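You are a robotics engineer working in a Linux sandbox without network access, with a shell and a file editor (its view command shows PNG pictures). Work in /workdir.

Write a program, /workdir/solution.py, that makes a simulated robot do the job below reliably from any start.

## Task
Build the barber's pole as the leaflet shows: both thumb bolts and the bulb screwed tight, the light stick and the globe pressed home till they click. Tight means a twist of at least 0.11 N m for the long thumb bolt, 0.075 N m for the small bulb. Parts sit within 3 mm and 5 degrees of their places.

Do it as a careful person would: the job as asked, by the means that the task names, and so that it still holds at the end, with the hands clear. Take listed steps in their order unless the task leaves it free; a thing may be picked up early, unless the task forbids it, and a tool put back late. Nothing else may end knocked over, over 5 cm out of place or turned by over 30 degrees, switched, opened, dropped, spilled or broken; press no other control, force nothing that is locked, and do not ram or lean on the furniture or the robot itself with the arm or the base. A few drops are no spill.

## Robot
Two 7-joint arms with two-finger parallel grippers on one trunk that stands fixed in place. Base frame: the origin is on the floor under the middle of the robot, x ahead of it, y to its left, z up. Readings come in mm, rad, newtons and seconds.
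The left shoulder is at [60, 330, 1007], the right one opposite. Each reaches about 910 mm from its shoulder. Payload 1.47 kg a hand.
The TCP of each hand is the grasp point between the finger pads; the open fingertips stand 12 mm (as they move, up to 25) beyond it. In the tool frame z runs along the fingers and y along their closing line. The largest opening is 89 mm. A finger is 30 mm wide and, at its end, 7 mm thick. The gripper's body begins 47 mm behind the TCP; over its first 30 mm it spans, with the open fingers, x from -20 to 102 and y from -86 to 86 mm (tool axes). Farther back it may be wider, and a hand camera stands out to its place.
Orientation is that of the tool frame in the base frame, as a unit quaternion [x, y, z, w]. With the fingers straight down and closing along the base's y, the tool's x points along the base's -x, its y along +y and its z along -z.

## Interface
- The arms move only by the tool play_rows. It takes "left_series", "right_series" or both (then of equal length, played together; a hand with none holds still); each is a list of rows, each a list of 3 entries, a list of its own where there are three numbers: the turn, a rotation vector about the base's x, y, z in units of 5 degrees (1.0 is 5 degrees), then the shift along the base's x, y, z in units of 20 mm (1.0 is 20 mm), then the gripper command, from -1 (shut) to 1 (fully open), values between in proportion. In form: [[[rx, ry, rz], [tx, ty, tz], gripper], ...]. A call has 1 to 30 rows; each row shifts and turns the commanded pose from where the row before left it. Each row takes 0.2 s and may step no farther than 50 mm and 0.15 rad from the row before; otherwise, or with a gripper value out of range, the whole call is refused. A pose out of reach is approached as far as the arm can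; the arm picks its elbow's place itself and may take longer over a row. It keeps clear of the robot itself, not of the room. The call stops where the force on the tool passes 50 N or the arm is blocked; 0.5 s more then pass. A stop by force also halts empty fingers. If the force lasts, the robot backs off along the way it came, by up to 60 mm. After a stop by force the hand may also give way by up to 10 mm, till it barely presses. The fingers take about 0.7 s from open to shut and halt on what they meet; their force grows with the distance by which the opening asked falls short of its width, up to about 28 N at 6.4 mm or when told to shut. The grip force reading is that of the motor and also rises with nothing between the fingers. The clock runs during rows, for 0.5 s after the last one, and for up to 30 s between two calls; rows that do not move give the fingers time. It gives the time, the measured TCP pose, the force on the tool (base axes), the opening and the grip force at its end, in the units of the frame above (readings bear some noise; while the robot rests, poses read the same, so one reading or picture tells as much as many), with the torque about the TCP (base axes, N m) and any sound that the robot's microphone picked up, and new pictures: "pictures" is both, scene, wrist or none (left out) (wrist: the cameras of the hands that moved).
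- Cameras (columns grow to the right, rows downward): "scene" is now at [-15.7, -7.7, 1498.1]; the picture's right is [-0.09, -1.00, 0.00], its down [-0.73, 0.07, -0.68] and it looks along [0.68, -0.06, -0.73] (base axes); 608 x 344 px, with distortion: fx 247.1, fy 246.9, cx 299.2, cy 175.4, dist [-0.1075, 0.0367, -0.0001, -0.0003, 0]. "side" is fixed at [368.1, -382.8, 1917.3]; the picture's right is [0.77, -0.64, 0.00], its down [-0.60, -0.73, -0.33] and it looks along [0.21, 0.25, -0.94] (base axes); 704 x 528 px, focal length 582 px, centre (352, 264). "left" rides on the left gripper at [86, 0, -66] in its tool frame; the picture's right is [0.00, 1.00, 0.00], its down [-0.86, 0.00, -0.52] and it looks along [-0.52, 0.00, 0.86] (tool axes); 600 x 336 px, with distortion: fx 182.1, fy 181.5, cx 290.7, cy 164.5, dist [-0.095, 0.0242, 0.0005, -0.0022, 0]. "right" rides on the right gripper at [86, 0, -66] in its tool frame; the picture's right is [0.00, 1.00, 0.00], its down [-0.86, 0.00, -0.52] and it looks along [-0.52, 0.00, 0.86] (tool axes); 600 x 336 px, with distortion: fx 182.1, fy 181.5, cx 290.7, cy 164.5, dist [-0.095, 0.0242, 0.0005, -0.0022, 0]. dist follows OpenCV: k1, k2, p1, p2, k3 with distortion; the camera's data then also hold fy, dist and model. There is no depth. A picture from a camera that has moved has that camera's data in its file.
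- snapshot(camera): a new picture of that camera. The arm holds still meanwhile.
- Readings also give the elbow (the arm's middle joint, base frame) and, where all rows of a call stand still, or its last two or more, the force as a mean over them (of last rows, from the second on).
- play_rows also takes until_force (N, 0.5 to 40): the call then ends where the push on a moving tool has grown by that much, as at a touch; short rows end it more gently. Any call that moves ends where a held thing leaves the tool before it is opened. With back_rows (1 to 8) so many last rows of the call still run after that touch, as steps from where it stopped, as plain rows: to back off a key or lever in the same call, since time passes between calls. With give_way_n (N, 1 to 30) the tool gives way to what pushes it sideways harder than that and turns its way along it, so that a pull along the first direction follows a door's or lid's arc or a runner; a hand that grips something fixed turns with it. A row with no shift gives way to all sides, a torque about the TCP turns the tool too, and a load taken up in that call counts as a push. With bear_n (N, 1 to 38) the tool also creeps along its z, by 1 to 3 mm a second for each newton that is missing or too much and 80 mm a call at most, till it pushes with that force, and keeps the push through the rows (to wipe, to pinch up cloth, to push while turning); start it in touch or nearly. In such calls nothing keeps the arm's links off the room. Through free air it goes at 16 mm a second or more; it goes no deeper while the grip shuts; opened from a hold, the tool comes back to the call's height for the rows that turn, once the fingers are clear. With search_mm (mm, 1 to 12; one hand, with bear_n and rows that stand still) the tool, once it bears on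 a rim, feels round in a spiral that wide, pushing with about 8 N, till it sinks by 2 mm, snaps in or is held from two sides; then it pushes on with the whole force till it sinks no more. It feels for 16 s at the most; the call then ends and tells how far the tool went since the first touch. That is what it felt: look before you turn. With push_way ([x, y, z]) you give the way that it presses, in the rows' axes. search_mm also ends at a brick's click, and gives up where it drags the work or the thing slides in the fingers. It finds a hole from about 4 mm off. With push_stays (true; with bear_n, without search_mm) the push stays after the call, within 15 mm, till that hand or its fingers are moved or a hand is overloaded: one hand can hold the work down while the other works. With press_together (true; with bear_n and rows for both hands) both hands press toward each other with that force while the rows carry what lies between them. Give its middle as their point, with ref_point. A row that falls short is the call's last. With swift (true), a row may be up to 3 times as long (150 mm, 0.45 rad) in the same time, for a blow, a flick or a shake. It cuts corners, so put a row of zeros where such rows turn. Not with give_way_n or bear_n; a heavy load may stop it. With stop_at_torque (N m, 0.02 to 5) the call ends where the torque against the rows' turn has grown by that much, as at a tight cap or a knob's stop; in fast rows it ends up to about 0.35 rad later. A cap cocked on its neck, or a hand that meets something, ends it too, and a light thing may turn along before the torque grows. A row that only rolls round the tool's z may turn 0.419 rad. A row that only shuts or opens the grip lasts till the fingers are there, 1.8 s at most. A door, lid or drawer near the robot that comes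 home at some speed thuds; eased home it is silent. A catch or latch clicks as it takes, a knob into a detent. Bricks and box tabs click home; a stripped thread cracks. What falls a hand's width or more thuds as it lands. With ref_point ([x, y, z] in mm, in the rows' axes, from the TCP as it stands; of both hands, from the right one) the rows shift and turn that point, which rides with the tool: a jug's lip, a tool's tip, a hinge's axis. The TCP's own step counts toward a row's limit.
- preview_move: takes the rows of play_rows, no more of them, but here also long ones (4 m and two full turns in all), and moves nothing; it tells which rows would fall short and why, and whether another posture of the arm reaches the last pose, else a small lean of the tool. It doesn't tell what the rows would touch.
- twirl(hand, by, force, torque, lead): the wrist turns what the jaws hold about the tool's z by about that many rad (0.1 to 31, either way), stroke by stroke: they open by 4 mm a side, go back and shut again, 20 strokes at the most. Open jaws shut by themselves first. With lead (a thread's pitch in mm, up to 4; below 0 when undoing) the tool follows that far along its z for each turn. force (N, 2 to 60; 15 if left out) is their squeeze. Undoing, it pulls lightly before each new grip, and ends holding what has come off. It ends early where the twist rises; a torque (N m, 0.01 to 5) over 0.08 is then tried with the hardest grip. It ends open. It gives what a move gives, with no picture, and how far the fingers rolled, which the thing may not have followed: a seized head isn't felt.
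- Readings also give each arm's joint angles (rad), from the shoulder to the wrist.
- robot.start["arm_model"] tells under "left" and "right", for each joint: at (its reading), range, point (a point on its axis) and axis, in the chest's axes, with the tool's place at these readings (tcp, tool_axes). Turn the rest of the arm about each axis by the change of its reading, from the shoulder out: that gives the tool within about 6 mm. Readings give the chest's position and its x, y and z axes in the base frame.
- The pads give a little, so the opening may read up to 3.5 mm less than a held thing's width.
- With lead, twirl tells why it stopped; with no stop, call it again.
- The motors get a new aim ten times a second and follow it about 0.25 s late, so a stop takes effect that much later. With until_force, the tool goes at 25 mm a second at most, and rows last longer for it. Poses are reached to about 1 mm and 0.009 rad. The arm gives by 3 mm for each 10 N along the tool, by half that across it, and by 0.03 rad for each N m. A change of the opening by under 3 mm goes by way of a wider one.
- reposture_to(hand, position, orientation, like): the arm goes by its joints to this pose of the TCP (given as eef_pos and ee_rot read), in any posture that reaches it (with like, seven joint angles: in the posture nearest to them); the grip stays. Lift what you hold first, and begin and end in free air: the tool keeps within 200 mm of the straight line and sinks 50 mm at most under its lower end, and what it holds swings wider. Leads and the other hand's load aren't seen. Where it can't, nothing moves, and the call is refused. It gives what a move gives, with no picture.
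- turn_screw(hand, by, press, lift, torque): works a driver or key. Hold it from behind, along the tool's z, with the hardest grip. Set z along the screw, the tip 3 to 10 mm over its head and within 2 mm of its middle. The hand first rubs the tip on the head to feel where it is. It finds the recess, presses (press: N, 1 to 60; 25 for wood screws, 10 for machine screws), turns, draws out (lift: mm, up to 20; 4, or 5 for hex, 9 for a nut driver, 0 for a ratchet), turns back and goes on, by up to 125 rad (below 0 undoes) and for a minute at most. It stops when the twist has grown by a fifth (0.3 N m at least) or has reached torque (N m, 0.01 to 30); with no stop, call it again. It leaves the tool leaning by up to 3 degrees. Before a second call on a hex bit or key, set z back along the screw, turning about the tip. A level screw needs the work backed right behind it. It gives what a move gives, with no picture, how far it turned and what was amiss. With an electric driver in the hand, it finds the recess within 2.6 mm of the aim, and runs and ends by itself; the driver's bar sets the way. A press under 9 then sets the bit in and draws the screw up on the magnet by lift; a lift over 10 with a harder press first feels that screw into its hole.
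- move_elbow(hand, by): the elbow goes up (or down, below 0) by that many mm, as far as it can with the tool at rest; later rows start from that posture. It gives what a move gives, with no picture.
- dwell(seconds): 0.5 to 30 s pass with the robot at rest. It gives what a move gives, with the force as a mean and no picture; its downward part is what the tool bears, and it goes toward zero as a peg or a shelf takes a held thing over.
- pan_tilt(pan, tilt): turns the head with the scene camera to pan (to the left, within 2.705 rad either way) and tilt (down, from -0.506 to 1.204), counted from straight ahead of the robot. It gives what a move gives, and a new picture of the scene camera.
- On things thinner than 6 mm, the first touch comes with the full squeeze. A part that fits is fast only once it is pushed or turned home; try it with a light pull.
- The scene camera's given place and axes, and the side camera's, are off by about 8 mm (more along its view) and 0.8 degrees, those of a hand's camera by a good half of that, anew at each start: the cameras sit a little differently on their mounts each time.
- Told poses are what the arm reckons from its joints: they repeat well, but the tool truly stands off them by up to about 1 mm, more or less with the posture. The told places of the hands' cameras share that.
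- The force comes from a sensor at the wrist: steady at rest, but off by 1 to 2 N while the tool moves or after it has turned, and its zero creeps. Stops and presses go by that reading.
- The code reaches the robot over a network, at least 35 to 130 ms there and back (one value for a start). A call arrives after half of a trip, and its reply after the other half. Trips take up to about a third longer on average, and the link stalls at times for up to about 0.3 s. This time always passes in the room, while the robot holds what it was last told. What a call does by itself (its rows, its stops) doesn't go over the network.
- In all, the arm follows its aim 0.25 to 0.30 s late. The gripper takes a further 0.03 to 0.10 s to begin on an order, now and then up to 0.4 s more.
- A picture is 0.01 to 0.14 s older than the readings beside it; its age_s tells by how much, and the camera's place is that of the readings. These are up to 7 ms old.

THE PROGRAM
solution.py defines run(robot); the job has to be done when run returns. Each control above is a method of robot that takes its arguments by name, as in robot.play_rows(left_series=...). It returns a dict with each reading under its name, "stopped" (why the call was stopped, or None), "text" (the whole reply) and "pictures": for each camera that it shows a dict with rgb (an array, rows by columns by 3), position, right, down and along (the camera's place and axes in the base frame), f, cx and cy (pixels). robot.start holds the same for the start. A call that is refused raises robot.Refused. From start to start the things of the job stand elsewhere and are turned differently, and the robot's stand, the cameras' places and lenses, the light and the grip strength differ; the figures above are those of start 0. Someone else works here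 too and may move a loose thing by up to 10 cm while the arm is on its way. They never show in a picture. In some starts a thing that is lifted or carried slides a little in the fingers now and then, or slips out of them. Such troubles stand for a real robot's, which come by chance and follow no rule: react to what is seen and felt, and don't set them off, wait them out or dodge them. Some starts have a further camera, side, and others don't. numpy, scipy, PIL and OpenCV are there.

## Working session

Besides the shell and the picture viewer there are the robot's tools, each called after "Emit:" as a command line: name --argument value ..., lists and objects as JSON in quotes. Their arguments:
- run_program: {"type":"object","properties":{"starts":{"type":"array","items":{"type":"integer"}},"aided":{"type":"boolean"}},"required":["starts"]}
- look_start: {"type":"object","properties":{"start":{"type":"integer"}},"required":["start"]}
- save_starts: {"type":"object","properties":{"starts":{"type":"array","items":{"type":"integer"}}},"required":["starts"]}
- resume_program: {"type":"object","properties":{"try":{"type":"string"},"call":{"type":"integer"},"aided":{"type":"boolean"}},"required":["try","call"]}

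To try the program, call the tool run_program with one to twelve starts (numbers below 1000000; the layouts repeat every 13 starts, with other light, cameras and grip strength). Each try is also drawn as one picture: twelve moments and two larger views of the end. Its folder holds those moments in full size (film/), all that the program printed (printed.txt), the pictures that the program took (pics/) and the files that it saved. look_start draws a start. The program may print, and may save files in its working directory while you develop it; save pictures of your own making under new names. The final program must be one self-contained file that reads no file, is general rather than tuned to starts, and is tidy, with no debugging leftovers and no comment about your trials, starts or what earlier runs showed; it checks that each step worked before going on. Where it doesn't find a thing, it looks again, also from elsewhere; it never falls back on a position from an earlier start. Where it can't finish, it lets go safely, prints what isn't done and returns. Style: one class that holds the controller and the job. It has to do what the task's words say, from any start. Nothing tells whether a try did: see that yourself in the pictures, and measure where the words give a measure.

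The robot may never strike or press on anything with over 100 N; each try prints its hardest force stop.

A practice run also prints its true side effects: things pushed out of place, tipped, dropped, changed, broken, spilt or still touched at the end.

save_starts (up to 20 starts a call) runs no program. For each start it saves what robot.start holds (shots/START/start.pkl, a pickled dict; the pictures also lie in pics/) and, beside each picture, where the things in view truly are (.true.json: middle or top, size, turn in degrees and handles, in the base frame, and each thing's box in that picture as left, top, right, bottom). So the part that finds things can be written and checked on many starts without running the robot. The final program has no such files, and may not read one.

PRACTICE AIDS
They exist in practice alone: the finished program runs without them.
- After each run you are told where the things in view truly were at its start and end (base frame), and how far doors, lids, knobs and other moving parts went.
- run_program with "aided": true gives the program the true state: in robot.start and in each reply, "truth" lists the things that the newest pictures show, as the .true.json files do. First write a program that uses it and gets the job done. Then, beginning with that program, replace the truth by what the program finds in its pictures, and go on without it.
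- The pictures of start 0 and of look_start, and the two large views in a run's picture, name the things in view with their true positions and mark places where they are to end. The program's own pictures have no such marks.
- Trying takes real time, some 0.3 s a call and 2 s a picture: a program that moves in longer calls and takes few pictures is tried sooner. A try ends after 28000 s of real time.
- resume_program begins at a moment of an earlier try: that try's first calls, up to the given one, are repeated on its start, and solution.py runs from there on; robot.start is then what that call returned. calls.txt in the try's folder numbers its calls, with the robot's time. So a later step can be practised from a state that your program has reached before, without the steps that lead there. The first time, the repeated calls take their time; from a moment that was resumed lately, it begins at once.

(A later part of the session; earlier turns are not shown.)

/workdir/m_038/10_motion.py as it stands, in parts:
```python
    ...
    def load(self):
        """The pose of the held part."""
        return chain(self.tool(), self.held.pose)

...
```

View /workdir/v/a.png

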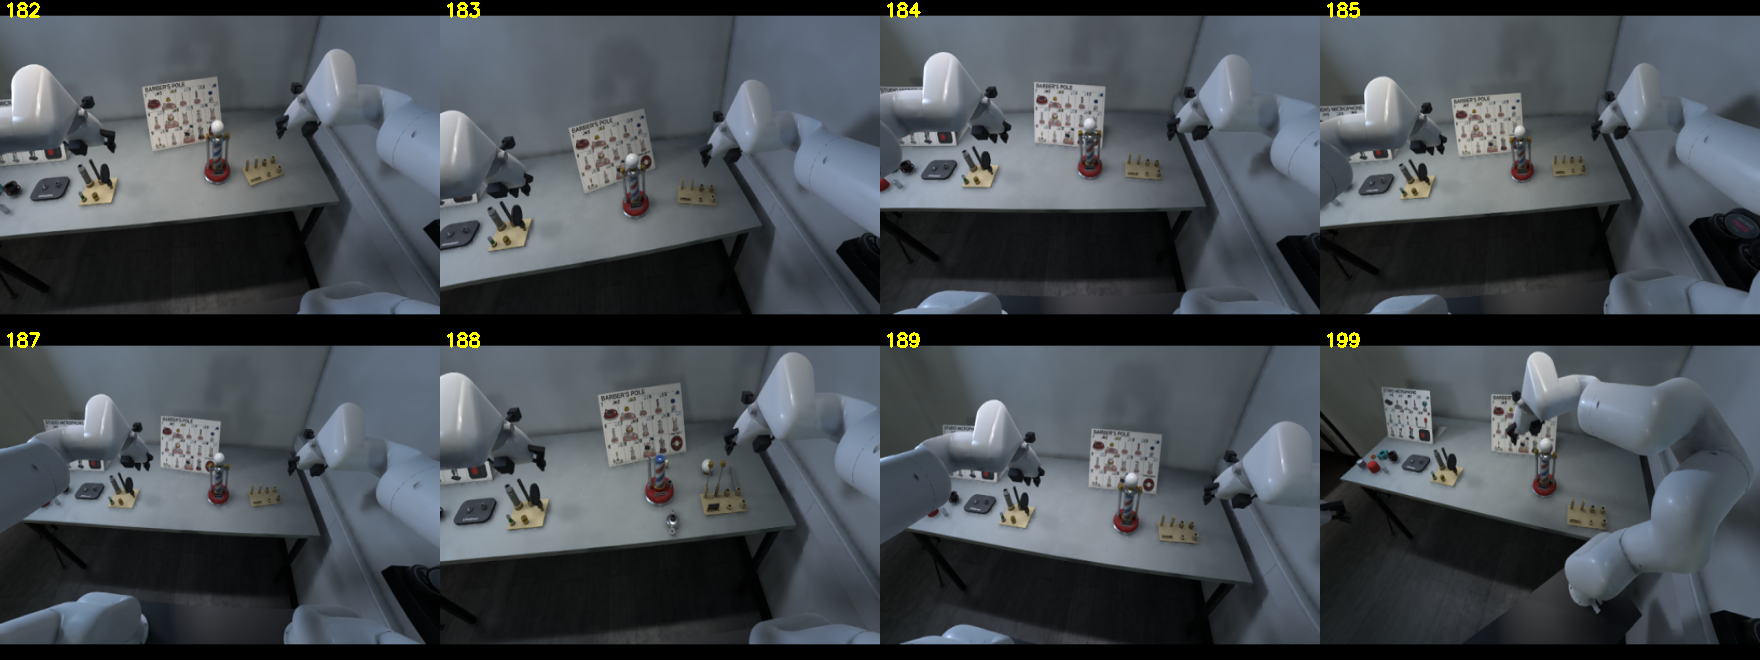

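```bash
cd /workdir && cat m/50_job.py | head -420
```

```text
    def settle(self, views, name, guess):
        """How a part rests that is somewhere about this pose: on a level, or else propped up. Gives its pose and score."""
        middle, long = height_of(name) / 2 * np.eye(6)[2], height_of(name) > 100
        shape, (centre, axes) = shape_of(name, z=-middle[2]), shifted(guess, middle)

        def fit(pose, *grids):
            pose, score = self.search(views, shape, pose, *grids, inertia=0.0005)
            foot = shifted(pose, -middle)
            sunk = pose[0][2] < self.table + resting(shape, pose[1])[0] - 4
            taken = any(norm(foot[0] - other[0]) < 10 for other in self.things.values())
            likely = self.tint(views, name, foot) * (1 if self.right_way_round(views, name, foot) else 0.75)
            return pose, 0 if sunk or taken else score * likely

        def slide(pose, *grids):
            return fit(pose, *(flat_steps(turn(UP, -heading(pose[1][:, 2])) @ pose[1], steps) for steps in grids))

        def merit(found):
            # A lying bulb matches the plain outline of a standing one nearly as well as its own.
            return found[1] * (0.7 if name == 'bulb' and upright(found[0]) else 1)

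        if long and not upright(guess):
            attitudes, wide = [axes, turn(UP, 180) @ axes], grid(x=(30, 3), y=(6, 1.5), c=(6, 1.5))
        else:
            attitudes = [axes for _, axes in self.standing(name, 0)[::4] + self.lying(name, 24) * (not long)]
            wide = grid(x=(14, 2), y=(14, 2), c=(8, 8))
        levels = {round(top) for x, y, top, radius in [(*centre[:2], self.table, 0), *self.obstacles()]
                  if top < self.table + 38 and norm(centre[:2] - (x, y)) < radius + 15}
        found = [slide((centre, axes), wide)] + [slide((np.r_[centre[:2], level + resting(shape, axes)[0]], axes), wide)
                                                 for axes, level in product(attitudes, levels)]
        near = grid(x=(2, 1), y=(2, 1), c=(1, 0.5) if long else (6, 2))
        found = [slide(pose, near, 0.4 * near) for pose, _ in sorted(found, key=merit)[-3:]]
        leaning = grid(x=(24, 2), y=(4, 1), b=(24, 2)), grid(y=(3, 1), z=(10, 1), a=(5, 1) if long else (24, 3))
        propped = [fit(pose, *(size * steps for size in (1, 0.4, 0.15) for steps in leaning)) for pose, _ in found]
        found += [(pose, score - 0.06) for pose, score in propped if not upright(pose)]
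        pose, score = max(found, key=merit)
        return shifted(pose, -middle), score * min(1, 0.45 * len(views))

    def examine(self, name, guess):
        """Look closely where a part may be. Gives its pose and score."""
        centre = guess[0] + height_of(name) / 2 * guess[1][:, 2]
        hand = self.nearest_hand(centre)
        over = np.r_[centre[:2], max(self.table + 240, self.headroom(centre, centre) + 150)]
        back = np.interp(self.distance(hand, centre), (230, 430, 570), (-220, 0, 70))
        views = []
        for x, y in ((back / 2, -100), (back + 35, 0), (back / 2, 100), (back - 65, 0)):
            eyes = [over - turn(UP, self.bearing(hand, over)) @ (x + nearer, y, 0) for nearer in (0, 55, 110, 165)]
            views += next(filter(None, (self.look_from(eye, hand, y / 3) for eye in eyes)), [])
        pose, score = self.settle(views, name, guess)
        self.note('examine', name, score, pose)
        return pose, score

    def whereabouts(self, name, height, ahead):
        """Where a missing part may be: wherever the table looks changed."""
        chart = self.survey(height, ahead)
        score, rack = self.scan(chart, 'rack', self.standing('rack', heading(self.things['rack'][1][:, 0])))[0]
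        if score > 0.2 and norm(rack[0] - self.things['rack'][0]) > 5:
            self.map_rack(rack)
            if name in RACKED:
                yield self.things.pop(name)
        stances = [(level, axes) for level in (0, 9) for _, axes in self.standing(name, 0)]
        found = self.scan(chart, name, stances + self.lying(name, 3 if height_of(name) > 100 else 10), self.first_chart)
        yield from (pose for score, pose in found[:4] if score > 0.08)
        yield self.scan(chart, name, self.standing(name, 0))[0][1]

    def relocate(self, name, last):
        """Find a part that was moved or has fallen; last is where it may still be, if anywhere."""
        self.things.pop(name, None)
        best = self.examine(name, last) if last else (None, 0)
        for height, ahead in ((360, 0), (420, 50), (340, -40)):
            guesses = self.whereabouts(name, height, ahead)
            while best[1] < FOUND_SCORE.get(name, 0.38) and (guess := next(guesses, None)):
                best = max(best, self.examine(name, guess), key=lambda found: found[1])
            if best[1] > 0.26:
                self.things[name] = best[0]
                return
        raise RuntimeError(f'the {name} is not to be seen')

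    # ---------------------------------------------------------------- choosing a grasp

    @staticmethod
    def grasp(name, yaw, lean, depth, hold):
        """The tool's pose in the part's own axes, with the part's axis this far from the fingertips."""
        step, axes = STEPS[name], tool_axes(yaw, lean)
        overhang = depth * abs(axes[2, 2]) + 15 * abs(axes[2, 0]) + 1
        return max(hold, step.low + overhang) * UP - (fingertip(step.width) - depth) * axes[:, 2], axes

    def seat(self, name, height=None):
        """The part's pose on the pole, or over that with its foot at this height on the base."""
        x, y, z = STEPS[name].seat
        return self.by_base(x, y, height or z), self.things['base'][1]

    @staticmethod
    def lookout(name, over):
        """From the tool's pose over the mouth: a pose further back, from which the camera sees the mouth."""
        way = over[1][:, 2] * (1, 1, 0)
        return moved(over, 22 * UP - (45 + STEPS[name].opening / 4) * way / norm(way))

    def hangs_free(self, name, grasp):
        """Whether the part keeps clear of the pole between the lookout and the mouth."""
        mouth = self.seat(name, STEPS[name].mouth)
        over, pole = chain(mouth, grasp), np.array(posts(self.pole(), self.things['base']))
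        way = np.linspace(mouth[0], mouth[0] + self.lookout(name, over)[0] - over[0], 8)
        tall = pole[pole[:, 2] > mouth[0][2] + 15]
        return (norm(way[:, None, :2] - tall[:, :2]) - tall[:, 3]).min(initial=99) > shape_of(name)[0][5] + 7

    def rate(self, hand, obstacles, gap, part, grasp, *more):
        """What it costs to bring the hand to a part in this pose, or None where there is no room for it."""
        pose = chain(part, grasp)
        askew = abs(wrap(heading(pose[1][:, 2]) - self.bearing(hand, pose[0]))) * norm(pose[1][:2, 2])
        room = min(self.clearance(each, gap, obstacles) for each in (pose, *more)) if askew < 50 else 0
        if room < 0.5:
            return None
        lifted = raised(pose, self.cruise_height()) if upright(part) else moved(pose, 90 * UP)
        cost = ((askew / 20) ** 2 + np.interp(room, (0, 3, 14), (13, 4, 0)) + 30 * abs(pose[1][2, 1])
                + np.interp(self.wrist_room(hand, pose), (0, 270, 330), (27.6, 0.6, 0)))
        return SimpleNamespace(cost=cost, grasp=grasp, reached=cache(lambda: self.reaches(hand, pose, lifted, *more)))

    def takes(self, name, part, anyhow=False):
        """The ways to take a part from this pose so that it can be fitted, or else anyhow; the best first."""
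        step, obstacles, standing = STEPS[name], self.obstacles(but=name), upright(part)
        parts, holds = [part], {step.hold: step.width}
        if standing:
            leans = range(-20, 70, 5) if anyhow else (60, 65) if name in FROM_THE_SIDE else range(10, 70, 5)
        else:
            leans = range(-160, 170, 10) if anyhow else range(60 if name in FROM_THE_SIDE else 10, 95, 5)
            if kind_of(name) in REVERSIBLE and not anyhow:
                parts.append(chain(part, (height_of(name) * UP, turn(X, 180))))
            if anyhow:
                holds |= {hold: 2 * shape_of(name)[0][5] for hold in range(30, step.hold - 20, 25)}
        hands = [hand for hand in HANDS if self.mount[hand].any() and self.distance(hand, part[0]) < 1000]
        found = []
        for part, lean, yaw in product(parts, leans, sides_of(name)):
            _, cant, rise = (part[1] @ tool_axes(yaw, lean))[2]
            for hand, (hold, width) in product(hands, holds.items()) if abs(cant) < 0.52 and rise < -0.35 else []:
                for depth in (17,) if standing and not anyhow else (17, 13, 10, 7, 5, 3, 1.5, 0):
                    grasp = self.grasp(name, yaw, lean, depth, hold)
                    if take := self.rate(hand, obstacles, step.opening + width - step.width, part, grasp):
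                        vars(take).update(hand=hand, part=part, yaw=yaw, width=width, manner=(lean, depth, hold))
                        take.cost += self.distance(hand, part[0]) / 200 + 30 / (depth + 2)
                        take.cost += 0 if anyhow and not standing else abs(lean - step.lean) / 8
                        take.cost += 3 * sum(alike(chain(part, grasp), pose) for pose in self.tried)
                        found.append(take)
                        break
        return sorted(found, key=lambda take: take.cost)

    def puts(self, name, spot, obstacles, hand, manner):
        """The ways to bring a part that is held in this manner to a spot on the table, or else to its seat."""
        step, found = STEPS[name], {}
        for yaw in sides_of(name) if not spot or upright(spot) else [180 * (manner[0] < 0)]:
            grasp = self.grasp(name, yaw, *manner)
            if spot:
                found[yaw] = self.rate(hand, obstacles, step.width + 4, spot, grasp)
            elif self.hangs_free(name, grasp):
                found[yaw] = self.rate(hand, obstacles, step.width + 4, self.seat(name, step.seat[2] + step.fall), grasp,
                                       self.lookout(name, chain(self.seat(name, step.mouth), grasp)))
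        return sorted(((yaw, put) for yaw, put in found.items() if put), key=lambda item: item[1].cost)

    def best_way(self, name, takes, spot=None):
        """The best way to bring a part by one of these takes to a spot on the table or to its seat, if there is one."""
        puts, plan, least = cache(partial(self.puts, name, spot, self.obstacles(but=name))), None, np.inf
        for take in takes:
            cost = take.cost + max(self.distance(take.hand, pose[0]) for pose in (take.part, spot or self.seat(name))) / 200
            for yaw, put in puts(take.hand, take.manner) if cost < least and take.reached() else []:
                if cost + put.cost < least and (name != 'crown' or (take.yaw - yaw) % 180 == 0) and put.reached():
                    least = cost + put.cost
                    plan = SimpleNamespace(name=name, cost=least, hand=take.hand, part=take.part, width=take.width,
                                           take=take.grasp, put=put.grasp, spot=spot)
        return plan

    def free_spots(self, name, pose):
        """Poses just over the open table for a part that stands or lies as in this pose, the most open and near first."""
        tilt = 0 if pose[1][2, 2] > 0.7 else min(tilts_of(name), default=0)
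        others, spots = self.obstacles(but=name), []
        for x, y, yaw in product(range(-140, 1, 35), range(-350, 351, 50), (0, -130, 130) if tilt else [0]):
            height, axes = resting(shape_of(name), self.things['base'][1] @ turn(UP, yaw) @ turn(Y, tilt))
            middle = self.by_base(x, y, height + 3)
            spot = middle - height_of(name) / 2 * axes[:, 2] * (1, 1, 0), axes
            own = np.array(posts(shape_of(name), spot))
            room = (cdist(own[:, :2], others[:, :2]) - own[:, 3:] - others[:, 3]).min()
            if room > 20 and self.in_base_axes(own[:, :2])[:, 0].min() > -TABLE_BEFORE_BASE:
                reach = self.distance(self.nearest_hand(middle), middle)
                overhang = 0 if tilt else max(0, height_of(name) - TABLE_BEFORE_BASE - x)
                spots.append((max(reach, 560) + norm(middle - pose[0]) / 4 + 1.5 * overhang - 2 * min(room, 90), spot))
        return [spot for _, spot in sorted(spots, key=lambda item: item[0])]

    def detour(self, name):
        """The best way to set a part down where it can be taken better, if there is one."""
        def ways():
            takes = self.takes(name, self.things[name], anyhow=True)
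            for spot in self.free_spots(name, self.things[name])[:80] if takes else []:
                there = self.best_way(name, takes, spot)
                if onward := there and self.best_way(name, self.takes(name, spot)):
                    there.cost += onward.cost
                    yield there

        return min(islice(ways(), 5), key=lambda way: way.cost, default=None)

    def any_way(self, name):
        return self.best_way(name, self.takes(name, self.things[name])) or self.detour(name)

    def neighbours(self, name):
        """The loose parts around the place where the fingers take this one."""
        hold = self.things[name][0] + STEPS[name].hold * self.things[name][1][:, 2]
        loose = [other for other in STEPS if other != name and other in self.things and not self.racked(other)]
        return [other for other in loose if norm((self.things[other][0] - hold)[:2]) < 150]

    def plan(self, name):
        """The next move for a part: to its seat or to a better spot, or first that of a neighbour that hems it in."""
        plan = self.any_way(name)
        for other in self.neighbours(name) if self.tried or not plan else []:
            pose = self.things.pop(other)
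            freed = self.any_way(name)
            self.things[other] = pose
            if freed and (not plan or freed.cost < plan.cost - 4) and (clearing := self.detour(other)):
                plan = clearing
                break
        if not plan:
            raise RuntimeError(f'there is no way to take the {name}')
        self.things[plan.name] = plan.part
        return plan

    # ---------------------------------------------------------------- taking a part

    def racked(self, name):
        return name in RACKED and norm(relative(self.things['rack'], self.things[name])[0] - RACKED[name]) < 8

    def sight(self, view, name, reach, limit=1):
        """Measure a part where it rests, within reach of where it is thought to be. Gives its pose and score."""
        pose = self.things[name]
        swing = min(3, 200 / height_of(name))
        turns = name == 'crown' or not upright(pose)
        grids = [flat_steps(pose[1], grid(x=shift, y=shift, c=(swing * turns, pitch))) * limit
                 for shift, pitch in (((reach, 1), swing), ((0.5, 0.5), swing / 3))]
        doubt = np.r_[norm(pose[1][:2].T), swing * turns * abs(pose[1][2])] * limit
        rack = shape_of('rack', *np.negative(RACKED[name])) if self.racked(name) else ()
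        return self.measure(view, name, pose, grids, doubt, rack)

    def confirm(self, name, reach):
        """See that a part still stands where it is thought to be, and note its exact place."""
        view = self.look()
        if name == 'plate' and self.racked(name):
            # Edge on, the plate is a few of many like lines; the rack tells which.
            grids = grid(x=(reach, 1), y=(reach, 1)), grid(x=(2, 0.5), y=(2, 0.5), c=(3, 0.5))
            self.map_rack(self.search([view], SHAPES['rack'], self.things['rack'], *grids)[0])
            reach = 1
        pose, score = self.sight(view, name, reach)
        self.note('sight', name, score, pose)
        if score < (0.15 if not upright(pose) else 0.4 if name == 'plate' else 0.25):
            raise LookupError(f'the {name} is not where it was')
        self.things[name] = pose

    def take(self, name, plan):
        standing, opening = upright(self.things[name]), STEPS[name].opening - STEPS[name].width + plan.width

        def grasp(above=0):
            return moved(chain(self.things[name], plan.take), above * UP)

        self.travel(plan.hand, grasp(55))
        roomy = standing and self.clearance(grasp(55), 60, self.obstacles(but=name)) > 8
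        self.grip(max(opening, 60 * roomy))
        self.approach(grasp(55))
        self.confirm(name, 12 if standing else 4)
        self.grip(plan.width + 7 if name == 'plate' and not standing else opening)
        self.move(grasp(30), until_force=4)
        if not self.move(grasp(), pace=4, until_force=4):
            self.shift(0.7 * UP)
        self.confirm(name, 3 if standing else 1)
        if norm(grasp()[0] - self.tool()[0]) > 5:
            raise LookupError(f'the {name} is not between the fingers')
        self.grip(0)
        if not max(plan.width - 6, 1.5) < self.gap() < plan.width + (3 if standing else 8):
            if self.gap() < 1.5:
                del self.things[name]
            self.grip(opening)
            raise LookupError(f'the fingers did not close on the {name}')
        self.measure_grip(name, max(plan.width, self.gap()))

    def measure_grip(self, name, width):
        """Note how a part sits in the fingers, which have just centred and squared it."""
        view, standing = self.look(), upright(self.things[name])
        place, axes = relative(view.tool, self.things[name])
        hold = -place @ axes[:, 2]
        between = (place + hold * axes[:, 2]) * (1, 0, 1)
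        if name != 'globe':
            axes = turn(np.cross(Y, axes[:, 2]), np.degrees(axes[1, 2])) @ axes
        self.things[name] = chain(view.tool, (between - hold * axes[:, 2], axes))
        pose = self.sight(view, name, 2, self.freedom(name) * (1, standing, 1, 1, 1, 1))[0]
        self.note('hold', name, 0, pose)
        pose = relative(view.tool, pose)
        off_middle = standing * np.clip(pose[0][1], -1.5, 1.5) / 2
        self.mount[self.hand][0] -= off_middle
        self.held = SimpleNamespace(name=name, pose=moved(pose, -off_middle * Y), width=width, stand=self.things.pop(name))

    @staticmethod
    def freedom(name):
        """The steps of a held part that the camera can tell; it sees the plate only edge on."""
        return np.array([1, name != 'plate', name != 'plate', 0, 0, name == 'crown'])

    def sight_load(self, view, *wide):
        """The held part's pose and score near where it should be, or else the best after these steps."""
        name, freedom = self.held.name, self.freedom(self.held.name)
        level = turn(UP, 90 - heading(self.tool()[1][:, 1])) @ self.load()[1]
        near = grid(x=(11 if name == 'plate' and upright(self.held.stand) else 1, 0.5), y=(1, 0.5))
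        grids = [flat_steps(level, steps * np.r_[freedom[:3], 1, 1, 1]) for steps in (*wide, near)]
        return self.measure(view, name, self.load(), grids, freedom * (1, 1, 0, 0, 0, 2), inertia=0.001 if wide else 0.004)

    def feel_sag(self):
        """Touch the open table with the held part and come back. Gives how much lower it hangs than was thought."""
        start, spot = self.tool(), self.way_out()
        if not spot:
            return 0
        self.carry(moved(spot, 70 * UP))
        self.lower(90)
        sag = self.foot_height()
        self.note('sag', self.held.name, sag, self.load())
        self.held.pose = relative(self.tool(), moved(self.load(), -sag * UP))
        self.shift(30 * UP, pace=8)
        if sag < -10 or (sag > 10 and self.held.name in STEADY):
            raise LookupError(f'the {self.held.name} hangs badly in the fingers')
        self.carry(moved(start, sag * UP))
        return sag

    def check_hold(self, touched):
        """Measure how the part sits in the fingers, and give the view of that.

        It may have slid on its way, or tipped once it has touched the pole. The camera can mistake a long slide.
        """
        view, sagged = self.look(), False
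        still, score = self.sight_load(view)
        slid, better = self.sight_load(view, grid(x=(7, 0.5), z=(16, 1)) + (5, 0, -12, 0, 0, 0))
        if touched or score < 0.2 or (better > score + 0.05 and still[0][2] - slid[0][2] > 4.5):
            tips = touched and height_of(self.held.name) > 100
            sagged = self.feel_sag() > 4
            view = self.look()
            still, score = self.sight_load(view)
            slid, better = self.sight_load(view, grid(x=(8, 0.5), a=(6 * tips, 1.5), b=(3 * tips, 1)) + (4, 0, 0, 0, 0, 0))
        self.held.pose = relative(self.tool(), slid if better > max(score + 0.1, 0 if sagged else 0.36) else still)
        self.note('hold', self.held.name, score, self.load())
        if kind_of(self.held.name) == 'bolt' and (touched or sagged or not upright(self.held.stand)):
            self.check_shank()
        return view

    def check_shank(self):
        """See from the side whether a bolt hangs askew, which the hand's own camera can't tell."""
        head = shifted(self.load(), (0, 0, 173, 0, 0, 0))
        if view := self.look_across(head[0] - 90 * UP):
            level = turn(UP, 90 - heading(self.tool()[1][:, 1])) @ head[1]
            grids = [flat_steps(level, size * grid(x=(6, 1), b=(15, 0.5))) for size in (1, 0.2)]
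            (_, axes), score = self.search([view], [('rod', 0, 0, -173, -35, 2.8, 0)], head, *grids, inertia=0.001)
            self.note('tilt', self.held.name, score, (_ - 173 * axes[:, 2], axes))
            if score > 0.3 and np.degrees(norm(axes[:, 2] - head[1][:, 2])) > 2:
                self.held.pose = relative(self.tool(), (head[0] - 173 * axes[:, 2], axes))

    # ---------------------------------------------------------------- fitting a part

    def sight_pole(self, view, behind=()):
        """Measure where the pole stands now, near its last place or else farther off; not if too much of it is hidden."""
        near, fine = grid(x=(9, 1), y=(9, 1)), grid(x=(1, 0.5), y=(1, 0.5), c=(6, 1.5))
        far = grid(x=(100, 2), y=(100, 2)), grid(x=(1, 1), y=(1, 1), c=(90, 3))
        for grids, inertia, least in (([near], 0.004, 0.27), (far, 0.0005, 0.38)):
            pose, score = self.search([view], self.pole(), self.things['base'], *grids, fine, behind=behind, inertia=inertia)
            self.note('pole', 'base', score, pose, self.pole(), behind)
            if score > least:
                self.things['base'] = self.refine([view], self.pole(), pose, (1, 1, 0, 0, 0, 1), behind)
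                return

    def view_pole(self, name, hand):
        """Look at a part's seat from the side with an empty hand, and measure where the pole stands. Gives the view."""
        seat = self.seat(name)[0]
        eye = np.r_[seat[:2], max(self.table + 290, seat[2] + height_of(name) + 130)]
        leans = (50, 35) if self.distance(hand, seat) > 600 else (25,)
        views = (view for rise, yaw, lean in product((0, 50), (0, -35, 35), leans) for view in self.look_from(
            eye + turn(UP, self.bearing(hand, seat) + yaw) @ (-2.6 * lean, 0, rise), hand, yaw, lean=lean))
        view = next(views, None) or self.look()
        self.sight_pole(view, shape_of(name, *STEPS[name].seat))
        return view

    def aim(self, name, touched):
        """The tool's pose that holds the part's foot just at its mouth, from a picture of both."""
        step = STEPS[name]
        view = self.check_hold(touched)
        behind = shape_of(name, *relative(self.things['base'], self.load())[0])[:2]
        self.sight_pole(view, behind)
        reach = 50 if name == 'crown' else 5
        mouth = [solid for solid in self.pole()
                 if abs(solid[4] - step.mouth) < 11 and norm(np.subtract(solid[1:3], step.seat[:2])) < reach]
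        frame = self.refine([view], mouth, self.things['base'], (0.6, 0.6, 0, 0, 0, name == 'crown'), self.pole() + behind)
        self.note('mouth', 'base', 0, frame, mouth, self.pole() + behind)
        target = chain(frame, (np.r_[step.seat[:2], step.mouth], np.eye(3)))
        axes = self.load()[1]
        swing = np.degrees(np.cross(axes[:, 2], UP))
        if name in TURNED:
            swing[2] = wrap(heading(target[1][:, 0]) - heading(axes[:, 0]), 180)
        axes = turn(swing, 1) @ self.tool()[1]
        return target[0] - axes @ self.held.pose[0], axes

    def low_way(self, goal, bow):
        """Stations (x, y, z, yaw) that take the held part just over what is in the way, this far beside the straight line."""
        (place, axes), name = self.tool(), self.held.name
        share, radius = np.linspace(0, 1, 40), radius_of(name)
        yaws = share * (wrap(self.bearing(self.hand, goal[0]) - self.bearing(self.hand, place))
                        + self.wrist_roll(self.hand, goal) - self.wrist_roll(self.hand, self.tool()))
        aside = bow * turn(UP, heading(goal[0] - place)) @ Y
        places = np.linspace(place, goal[0], 40) + np.outer(np.interp(share, (0, 0.2, 0.8, 1), (0, 1, 1, 0)), aside)
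        balls = np.vstack([gripper_balls(STEPS[name].width), np.r_[self.held.pose[0] + (radius - 14) * axes[2], radius]])
        obstacles = self.obstacles()
        floors = np.array([self.floor((spot, turn(UP, yaw) @ axes), balls, obstacles) for spot, yaw in zip(places, yaws)])
        floors = floors.clip(place[2] - self.foot_height() + min(height_of(name) / 4, 30))
        floors[-1] = max(floors[-1], goal[0][2])
        places[:, 2] = (floors - 2 * (norm(places[:, None, :2] - places[:, :2]) - 10).clip(0)).max(1)
        return np.vstack([np.r_[place, 0], np.c_[places, yaws]])

    def risk(self, way):
        """What a way risks should the part slip: the longer, the higher and the nearer to the table's edge, the more."""
        near_edge = (60 - TABLE_BEFORE_BASE - self.in_base_axes(way[:, :2])[:, 0]).clip(0)
        reach = norm(way[:, :2] - self.arms[self.hand].shoulder[:2])
        awkward = abs(reach - reach.clip(min(*reach[[0, -1]], 520), max(*reach[[0, -1]], 700)))
        return norm(np.diff(way[:, :3], axis=0)) @ (20 + (way[:, 2] - way[0, 2]).clip(0) + 2 * near_edge + 2 * awkward)[1:]
```

```bash
cd /workdir && sed -n '421,900p' m/50_job.py
```

```text
    def carry(self, goal):
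        """Bring the held part to this pose of the tool: low and gently, unless it has to be turned upright."""
        if upright(self.load()):
            way = min((self.low_way(goal, bow) for bow in range(-120, 121, 40)), key=self.risk)
            length = np.r_[0, norm(np.diff(way, axis=0) * (1, 1, 1, 2)).cumsum()]
            marks = np.linspace(0, length[-1], int(length[-1] / 12) + 2)
            rows = [self.row(step[:3], step[3] * UP) for step in np.diff([np.interp(marks, length, axis) for axis in way.T]).T]
            if not all(self.play(rows[first:first + 30]) for first in range(0, len(rows), 30)):
                raise LookupError('the way is not free')
        else:
            high = self.headroom(self.tool()[0], goal[0]) + norm(self.held.pose[0]) + 80
            self.shift(60 * UP, pace=12)
            self.move(self.aloft(self.tool(), high))
            self.hover(goal, high)
        self.approach(goal)

    def foot_height(self):
        return self.load()[0][2] - self.things['base'][0][2]

    def lower(self, depth, force=3, **options):
        """Lower the held part till it touches. Gives how far it went."""
        before = self.foot_height()
        while self.shift(-min(depth - (before - self.foot_height()), 110) * UP, pace=4, until_force=force, **options):
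            if before - self.foot_height() > depth - 2:
                break
        return before - self.foot_height()

    def clicked(self):
        return 'snap' in self.sounds or 'click' in self.sounds

    def feel_in(self, name, over):
        """Bring the part down from over its mouth; where it catches, try a little to each side."""
        step = STEPS[name]
        home = step.seat[2] + step.fall
        beyond = 0 if step.fall else 6
        spread = (1.6, 0.7, 0) if name == 'plate' else 1
        self.move(moved(over, 20 * UP), until_force=5)
        for height in (14, 9, 4):
            if not self.shift((over[0] + height * UP - self.tool()[0]) * (0.5, 0.5, 1), until_force=3):
                break
        else:
            self.lower(self.foot_height() - home + beyond)
        if self.foot_height() > step.mouth + 5:
            return False
        for _ in range(5):
            if step.fall and home + step.slack < self.foot_height() < step.mouth - 5:
                self.lower(self.foot_height() - home, 4, give_way_n=1)
            place, caught = self.tool()[0], self.foot_height()
            if self.clicked() or caught < home + step.slack:
                return bool(self.clicked() or step.fall or self.now['stopped'])
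            nearly, walls = caught < home + 5, []
            spots = [(1.1, angle) for angle in (0, 180, 60, 240, 120, 300)]
            for radius, angle in spots + [(2.2, angle) for angle in range(0, 360, 36) if not nearly] + [(0, 0)]:
                aside = turn(UP, heading(over[1][:, 2])) @ (radius * turn(UP, angle) @ X * spread)
                self.shift(2.5 * UP)
                self.shift((place + aside - self.tool()[0]) * (1, 1, 0))
                walls.append(-aside @ self.now[f'{self.hand}_force'])
                self.lower(self.foot_height() - home + beyond)
                if self.clicked() or self.foot_height() < caught - 2:
                    break
            else:
                self.note('walls', name, np.mean(walls), self.load())
                return nearly or (np.mean(walls) > 2 and not step.fall)
        return False

    def press_home(self):
        """Press harder and harder till the part clicks."""
        for force in (6, 10, 15, 20, 26):
            if not self.clicked():
                self.shift(-12 * UP, pace=1, until_force=force)
        return self.clicked()

    def let_go(self):
        width, self.held = self.held.width, None
        self.grip(width + 4)
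        self.shift(45 * UP, pace=8)

    def inspect(self, name):
        """See from the side that a part has come to rest on its seat."""
        view = self.view_pole(name, self.hand)
        behind = displaced(self.pole(), *np.negative(STEPS[name].seat))
        grids = [grid(y=(2, 0.5), z=(20, 0.5)) + (0, 0, 18, 0, 0, 0)]
        pose, score = self.measure(view, name, self.seat(name), grids, (0.3, 0.3, 2, 0.3, 0.3, 0), behind)
        self.note('seat', name, score, pose, None, behind)
        return pose, score > SEATED_SCORE.get(name, 0.36) and pose[0][2] - self.seat(name)[0][2] < 4.5

    def put(self, name, plan):
        """Bring the held part to its seat and let it go."""
        self.carry(self.lookout(name, chain(self.seat(name, STEPS[name].mouth), plan.put)))
        for attempt in range(3):
            over = self.aim(name, attempt > 0)
            if self.feel_in(name, over) and (name not in CLICKING or self.press_home()):
                return self.let_go()
            over = raised(over, self.tool()[0][2])
            self.rise(over[0][2] + 22, pace=8)
            self.approach(self.lookout(name, over))
        raise LookupError(f'the {name} does not go into its place')

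    def way_out(self):
        """A pose of the tool that sets the held part on the open table, if there is one."""
        name, (place, axes) = self.held.name, self.load()
        grasp = relative(self.load(), self.tool())
        for spot, _ in self.free_spots(name, self.load()) if upright(self.load()) else []:
            pose = spot, turn(UP, self.bearing(self.hand, spot) - self.bearing(self.hand, place)) @ axes
            end = self.rate(self.hand, self.obstacles(), STEPS[name].opening, pose, grasp)
            if end and end.cost < 8 and end.reached():
                return chain(pose, grasp)
        return None

    def set_down(self, pose=None):
        """Set down what is held: with the tool in this pose, or on the open table, or where it came from."""
        if self.held:
            pose = pose or self.way_out() or chain(self.held.stand, relative(self.load(), self.tool()))
            with suppress(LookupError):
                self.carry(moved(pose, 70 * UP))
                self.lower(max(78, self.tool()[0][2] - self.table - 35))
                self.things[self.held.name] = self.load()
                self.let_go()

    def fit(self, name):
        """Take one part to its place on the pole, also where it gets moved or dropped on the way."""
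        self.tried = []
        for _ in range(10):
            plan, self.sounds = self.plan(name), ''
            self.tried.append(chain(plan.part, plan.take))
            if not plan.spot and not upright(plan.part):
                # Held from the side, the part may hide the pole later.
                self.view_pole(name, plan.hand)
            try:
                self.take(plan.name, plan)
                if plan.spot:
                    self.set_down(chain(plan.spot, plan.put))
                else:
                    self.put(name, plan)
            except LookupError as trouble:
                print(trouble)
            self.set_down()
            if self.held:
                break
            last = self.things.get(plan.name)
            if not plan.spot and norm((self.tool()[0] - self.seat(name)[0])[:2]) < 35:
                last, seated = self.inspect(name)
                if seated and (name not in CLICKING or self.clicked()):
                    self.things.pop(name, None)
                    self.fitted[name] = STEPS[name].seat
                    return
            self.relocate(plan.name, last)
        raise RuntimeError(f'the {name} could not be fitted')

    # ---------------------------------------------------------------- screwing

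    def roll(self, degrees, gap):
        """Set the fingers, then turn about the tool's own axis; clockwise from above is positive."""
        self.jaws[self.hand] = gap
        count = int(abs(degrees) // 23) + 1
        self.play([self.row()] + [self.row(swing=self.tool()[1][:, 2] * degrees / count)] * count)

    def twist(self, axis):
        """The torque against a clockwise turn about the upright line through axis."""
        lever = np.cross(self.tool()[0] - axis, self.now[f'{self.hand}_force']) / 1000
        return self.now[f'{self.hand}_torque'][2] + lever[2]

    def screw(self, name):
        """Spin the part down with a light grip that slips at the end, then tighten it with a hard one."""
        thread, width = THREADS[name], STEPS[name].width
        tips = self.fitted[name][2] + thread.tips
        hand = self.nearest_hand(self.seat(name)[0])

        def station(axis, lean):
            axes = tool_axes(self.bearing(hand, axis), lean)
            return axis + 6 * UP - (fingertip(width) - 6) * axes[:, 2], axes

        axis = self.seat(name, tips)[0]
        lean = next((lean for lean in range(20) if self.reaches(hand, moved(station(axis, lean), 12 * UP))), 20)
        above = moved(station(axis, 30), 55 * UP)
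        self.travel(hand, above)
        self.grip(width + 26)
        self.move(above)
        view = self.look()
        self.sight_pole(view)
        head = shape_of(name, *self.fitted[name])[1:]
        frame, score = self.search([view], head, self.things['base'], grid(x=(3, 0.5), y=(3, 0.5)))
        self.note('head', 'base', score, frame, head)
        axis = chain(frame, (np.r_[self.fitted[name][:2], tips], UP))[0]
        self.grip(width + 10)
        self.move(moved(station(axis, lean), 20 * UP))
        self.move(station(axis, lean), pace=8)
        for degrees in (-90, -47):
            self.jaws[hand] = width - 2.5
            self.play([self.row()] * 4, give_way_n=1)
            self.roll(degrees, width + 8)
        strokes = int(thread.turns * 360 / 274) + 1
        for _ in range(5):
            for stroke in range(strokes):
                self.roll(274, width - 3)
                self.roll(-274 if stroke < strokes - 1 else -155, width + 8)
            slack = self.twist(axis)
            self.grip(0)
            turned = 0
            while turned < 24 and self.twist(axis) - slack < thread.tight + 0.05:
                self.shift((0, 0, 0), -2 * UP)
                turned += 2
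            if self.twist(axis) - slack > thread.tight + 0.025:
                break
            self.roll(-119 - turned, width + 8)
            strokes = 1
        else:
            self.grip(width + 8)
            raise RuntimeError(f'the {name} does not come tight')
        self.grip(width + 8)
        self.shift(20 * UP, pace=8)
        self.move(above)
        self.fitted[name] = np.subtract(self.fitted[name], thread.sink * UP)
        self.tightened.append(name)

    # ---------------------------------------------------------------- the job

    def build(self):
        self.find_everything()
        for name in STEPS:
            self.fit(name)
            if name in THREADS and name != 'bolt 1':
                for part in THREADS:
                    if part in self.fitted and part not in self.tightened:
                        self.screw(part)

    def run(self):
        try:
            self.build()
        except (RuntimeError, LookupError, self.robot.Refused) as trouble:
            steps = [f'fit the {name}' for name in STEPS if name not in self.fitted]
            steps += [f'tighten the {name}' for name in THREADS if name not in self.tightened]
            print(f'Stopped: {trouble}. Not done:', ', '.join(steps))
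            self.set_down()
            if self.held:
                with suppress(LookupError):
                    self.lower(300)
                    self.let_go()
        self.park()

    def note(self, *a): pass


def run(robot):
    PoleBuilder(robot).run()
```

```bash
cd /workdir && sed -n '330,440p' runs/039_start188/calls.txt | cut -c1-220; ls runs/039_start188/pics | tail -100 | tr '\n' ' '
```

```text
330 575.8 s play_rows
331 575.9 s snapshot
332 582.8 s play_rows
333 583.9 s reposture_to
334 584.7 s play_rows
335 584.8 s snapshot
336 585.6 s play_rows
337 587.0 s reposture_to
338 587.8 s play_rows
339 587.9 s snapshot
340 588.7 s play_rows
341 590.8 s reposture_to
342 592.6 s play_rows
343 592.7 s snapshot
344 593.5 s play_rows
345 594.7 s reposture_to
346 595.5 s play_rows
347 595.6 s snapshot
348 596.5 s play_rows
349 598.4 s reposture_to
350 600.0 s play_rows
351 600.1 s snapshot
352 600.9 s play_rows
353 602.5 s reposture_to
354 604.0 s reposture_to
355 605.6 s play_rows
356 605.7 s snapshot
357 606.7 s play_rows
358 608.3 s reposture_to
359 609.1 s play_rows
360 609.1 s snapshot
361 610.0 s play_rows
362 612.0 s reposture_to
363 613.6 s play_rows
364 613.7 s snapshot
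365 635.5 s play_rows
366 637.0 s reposture_to
367 639.0 s reposture_to
368 640.7 s play_rows
369 640.8 s snapshot
370 642.5 s play_rows
371 644.5 s reposture_to
372 646.1 s play_rows
373 646.2 s snapshot
374 647.9 s play_rows
375 650.0 s reposture_to
376 651.6 s play_rows
377 651.7 s snapshot
378 653.4 s play_rows
379 655.5 s reposture_to
380 657.1 s play_rows
381 657.2 s snapshot
382 671.0 s play_rows
383 672.7 s reposture_to
384 673.7 s play_rows
385 673.8 s snapshot
386 675.0 s play_rows
387 679.2 s reposture_to
388 680.5 s play_rows
389 688.4 s play_rows
390 688.5 s snapshot
391 690.2 s play_rows
392 692.4 s play_rows
393 693.2 s play_rows
394 693.3 s snapshot
395 695.8 s play_rows
396 698.8 s reposture_to
397 700.0 s play_rows
398 701.6 s play_rows
399 701.7 s snapshot
400 703.4 s play_rows
401 705.5 s reposture_to
402 707.1 s play_rows
403 707.2 s snapshot
404 708.8 s play_rows
405 710.9 s reposture_to
406 712.5 s play_rows
407 712.6 s snapshot
408 714.4 s play_rows
409 716.5 s reposture_to
410 718.1 s play_rows
411 718.2 s snapshot
412 727.9 s play_rows
413 729.6 s reposture_to
414 730.8 s play_rows
415 730.9 s snapshot
416 732.2 s play_rows
417 736.4 s reposture_to
418 737.9 s play_rows
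419 746.0 s play_rows
420 746.1 s snapshot
421 747.8 s play_rows
422 749.9 s play_rows
423 750.7 s play_rows
424 750.8 s snapshot
425 753.1 s play_rows
426 756.1 s reposture_to
427 757.6 s play_rows
428 759.2 s play_rows
429 759.2 s snapshot
430 761.0 s play_rows
431 763.0 s reposture_to
432 764.7 s play_rows
433 765.0 s snapshot
434 766.6 s play_rows
435 768.7 s reposture_to
436 770.3 s play_rows
437 770.4 s snapshot
438 772.2 s play_rows
439 774.3 s reposture_to
440 776.0 s play_rows
488_right.json 488_right.png 492_right.json 492_right.png 498_right.json 498_right.png 502_right.json 502_right.png 507_right.json 507_right.png 511_right.json 511_right.png 515_right.json 515_right.png 519_right.json 519_right.png 524_right.json 524_right.png 529_right.json 529_right.png 533_right.json 533_right.png 538_right.json 538_right.png 542_right.json 542_right.png 547_right.json 547_right.png 551_right.json 551_right.png 555_right.json 555_right.png 560_right.json 560_right.png 564_right.json 564_right.png 570_right.json 570_right.png 574_right.json 574_right.png 578_right.json 578_right.png 582_right.json 582_right.png 586_right.json 586_right.png 591_right.json 591_right.png 596_right.json 596_right.png 601_right.json 601_right.png 605_right.json 605_right.png 609_right.json 609_right.png 613_right.json 613_right.png 617_right.json 617_right.png 623_right.json 623_right.png 627_right.json 627_right.png 632_right.json 632_right.png 636_right.json 636_right.png 640_right.json 640_right.png 644_right.json 644_right.png 648_right.json 648_right.png 654_right.json 654_right.png 658_right.json 658_right.png 663_right.json 663_right.png 667_right.json 667_right.png 671_right.json 671_right.png 675_right.json 675_right.png 680_right.json 680_right.png 685_right.json 685_right.png 689_right.json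 689_right.png 694_right.json 694_right.png 698_right.json 698_right.png 702_right.json 702_right.png 706_right.json 706_right.png 
```

```bash
cd /workdir && cat > /tmp/lp.py <<'E'
import json,glob,sys,numpy as np
d=sys.argv[1]
calls=[l.split() for l in open(d+'/calls.txt')]
snaps=[c[0] for c in calls if c[-1]=='snapshot']
fs=sorted(glob.glob(d+'/pics/*.json'))
fs=fs[-len(snaps):]
for c,f in zip(snaps,fs):
    j=json.load(open(f))
    if int(sys.argv[2])<=int(c)<=int(sys.argv[3]): print(c,f.split('/')[-1],np.round(j['position']),np.round(j['along'],2))
E
python /tmp/lp.py runs/039_start188 360 653; cat runs/039_start188/pics/488_right.json; cat t35.py
```

```text
360 402_left.json [ 573.  189. 1100.] [-0.03  0.01 -1.  ]
364 407_left.json [ 703.  291. 1100.] [ 0.09 -0.   -1.  ]
369 412_right.json [ 615. -328.  980.] [ 0. -0. -1.]
373 417_right.json [ 636. -432.  980.] [ 0.04 -0.01 -1.  ]
377 421_right.json [ 687. -544.  980.] [ 0.08  0.02 -1.  ]
381 425_right.json [ 735. -450.  980.] [ 0.08 -0.01 -1.  ]
385 429_right.json [ 578. -173. 1055.] [ 0.31  0.1  -0.95]
390 435_right.json [ 592. -440.  887.] [ 0.51 -0.07 -0.86]
394 439_right.json [ 594. -436.  841.] [ 0.51 -0.07 -0.86]
399 444_right.json [ 566. -323.  979.] [-0.06  0.04 -1.  ]
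403 448_right.json [ 640. -437.  980.] [ 0.05 -0.01 -1.  ]
407 452_right.json [ 690. -550.  979.] [ 0.08  0.02 -1.  ]
411 457_right.json [ 739. -457.  979.] [ 0.08 -0.01 -1.  ]
415 461_right.json [ 578. -172. 1056.] [ 0.31  0.09 -0.95]
420 466_right.json [ 592. -437.  887.] [ 0.51 -0.08 -0.86]
424 470_right.json [ 594. -438.  841.] [ 0.51 -0.07 -0.86]
429 476_right.json [ 565. -323.  979.] [-0.06  0.04 -1.  ]
433 480_right.json [ 640. -438.  979.] [ 0.04 -0.01 -1.  ]
437 484_right.json [ 688. -550.  979.] [ 0.08  0.02 -1.  ]
441 488_right.json [ 738. -456.  979.] [ 0.09 -0.01 -1.  ]
445 492_right.json [ 578. -170. 1056.] [ 0.31  0.09 -0.95]
450 498_right.json [ 592. -438.  888.] [ 0.51 -0.08 -0.86]
454 502_right.json [ 595. -436.  840.] [ 0.51 -0.07 -0.85]
459 507_right.json [ 564. -324.  980.] [-0.06  0.04 -1.  ]
463 511_right.json [ 638. -440.  979.] [ 0.04 -0.01 -1.  ]
467 515_right.json [ 688. -551.  979.] [ 0.08  0.02 -1.  ]
471 519_right.json [ 736. -459.  980.] [ 0.09 -0.02 -1.  ]
475 524_right.json [ 577. -172. 1056.] [ 0.31  0.1  -0.95]
480 529_right.json [ 592. -440.  887.] [ 0.51 -0.08 -0.86]
484 533_right.json [ 594. -437.  840.] [ 0.51 -0.08 -0.86]
489 538_right.json [ 565. -324.  980.] [-0.06  0.04 -1.  ]
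493 542_right.json [ 640. -439.  979.] [ 0.05 -0.01 -1.  ]
497 547_right.json [ 689. -551.  979.] [ 0.08  0.02 -1.  ]
501 551_right.json [ 738. -459.  980.] [ 0.09 -0.01 -1.  ]
505 555_right.json [ 577. -171. 1055.] [ 0.31  0.1  -0.95]
510 560_right.json [ 593. -438.  888.] [ 0.51 -0.08 -0.86]
514 564_right.json [ 595. -437.  841.] [ 0.51 -0.07 -0.86]
519 570_right.json [ 565. -324.  980.] [-0.06  0.03 -1.  ]
523 574_right.json [ 638. -439.  980.] [ 0.04 -0.01 -1.  ]
527 578_right.json [ 688. -551.  980.] [ 0.08  0.02 -1.  ]
531 582_right.json [ 737. -459.  980.] [ 0.08 -0.01 -1.  ]
535 586_right.json [ 578. -171. 1056.] [ 0.31  0.09 -0.95]
540 591_right.json [ 567. -434.  857.] [ 0.77 -0.11 -0.62]
544 596_right.json [ 566. -432.  812.] [ 0.77 -0.12 -0.63]
549 601_right.json [ 616. -334.  980.] [ 0. -0. -1.]
553 605_right.json [ 636. -439.  979.] [ 0.04 -0.01 -1.  ]
557 609_right.json [ 687. -550.  980.] [ 0.08  0.02 -1.  ]
561 613_right.json [ 735. -457.  980.] [ 0.08 -0.02 -1.  ]
565 617_right.json [ 577. -169. 1056.] [ 0.31  0.1  -0.95]
570 623_right.json [ 592. -440.  886.] [ 0.51 -0.08 -0.86]
574 627_right.json [ 593. -437.  841.] [ 0.51 -0.08 -0.86]
579 632_right.json [ 564. -324.  979.] [-0.06  0.04 -1.  ]
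583 636_right.json [ 640. -440.  979.] [ 0.04 -0.01 -1.  ]
587 640_right.json [ 689. -551.  979.] [ 0.08  0.02 -1.  ]
591 644_right.json [ 738. -460.  979.] [ 0.08 -0.01 -1.  ]
595 648_right.json [ 579. -171. 1055.] [ 0.31  0.09 -0.95]
600 654_right.json [ 567. -435.  856.] [ 0.77 -0.12 -0.63]
604 658_right.json [ 568. -430.  811.] [ 0.77 -0.12 -0.63]
609 663_right.json [ 616. -334.  979.] [ 0.  0. -1.]
613 667_right.json [ 638. -439.  980.] [ 0.04 -0.01 -1.  ]
617 671_right.json [ 687. -550.  979.] [ 0.08  0.02 -1.  ]
621 675_right.json [ 736. -458.  980.] [ 0.08 -0.02 -1.  ]
625 680_right.json [ 577. -172. 1056.] [ 0.31  0.1  -0.95]
630 685_right.json [ 591. -439.  887.] [ 0.51 -0.08 -0.86]
634 689_right.json [ 594. -437.  840.] [ 0.51 -0.08 -0.86]
639 694_right.json [ 564. -324.  980.] [-0.06  0.04 -1.  ]
643 698_right.json [ 639. -440.  980.] [ 0.04 -0.01 -1.  ]
647 702_right.json [ 688. -550.  981.] [ 0.08  0.02 -1.  ]
651 706_right.json [ 737. -459.  979.] [ 0.08 -0.02 -1.  ]
{"position": [737.8, -456.2, 979.3], "right": [-0.1795, -0.9838, -0.0016], "down": [-0.98, 0.179, -0.0873], "along": [0.0861, -0.0141, -0.9962], "f": 182.1, "cx": 290.7, "cy": 164.5, "fy": 181.5, "dist": [-0.095, 0.0242, 0.0005, -0.0022, 0], "model": "radial", "age_s": 0.02}from off import *
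import pickle
class B(PoleBuilder):
    def travel(s,*a): pass
    def grip(s,*a): pass
    def move(s,*a,**k): pass
    def look(s): return 1
    def settle(s,v,n,g): return g,len(v)
def mk(run,st,key,C=B):
    b=C(SimpleNamespace(start=pickle.load(open(f'shots/{st%13}/start.pkl','rb')))); vars(b).update(pickle.loads(pickle.load(open(f'runs/{run}_start{st}/states.pkl','rb'))[key][1])); return b
if __name__=='__main__':
  for run,st,key in (('035',159,'bulb'),('035',160,'bulb')):
    b=mk(run,st,key); b.things.pop(key)
    for x in range(320,-200,-40):
        print(f'{x:5}',''.join(str(b.examine(key,(b.by_base(x,y,0),np.eye(3)))[1]) for y in range(600,-600,-40)))
  b=mk('035',159,'bulb'); b.tried=[(np.zeros(3),np.eye(3))]
  b.things['bulb']=(np.array([946,-196,750.8]),turn(UP,-150)@turn(Y,90))
  for _ in range(3):
        t=time.time()
        try: p=b.plan('bulb')
        except RuntimeError as e: print(e); break
        print(p.name,p.hand,round(p.cost,1),p.part[0].round(),p.spot and p.spot[0].round(),p.take[0].round(),f'{time.time()-t:.0f}s')
        if not p.spot: break
        b.things[p.name]=moved(p.spot,-3*UP)
```

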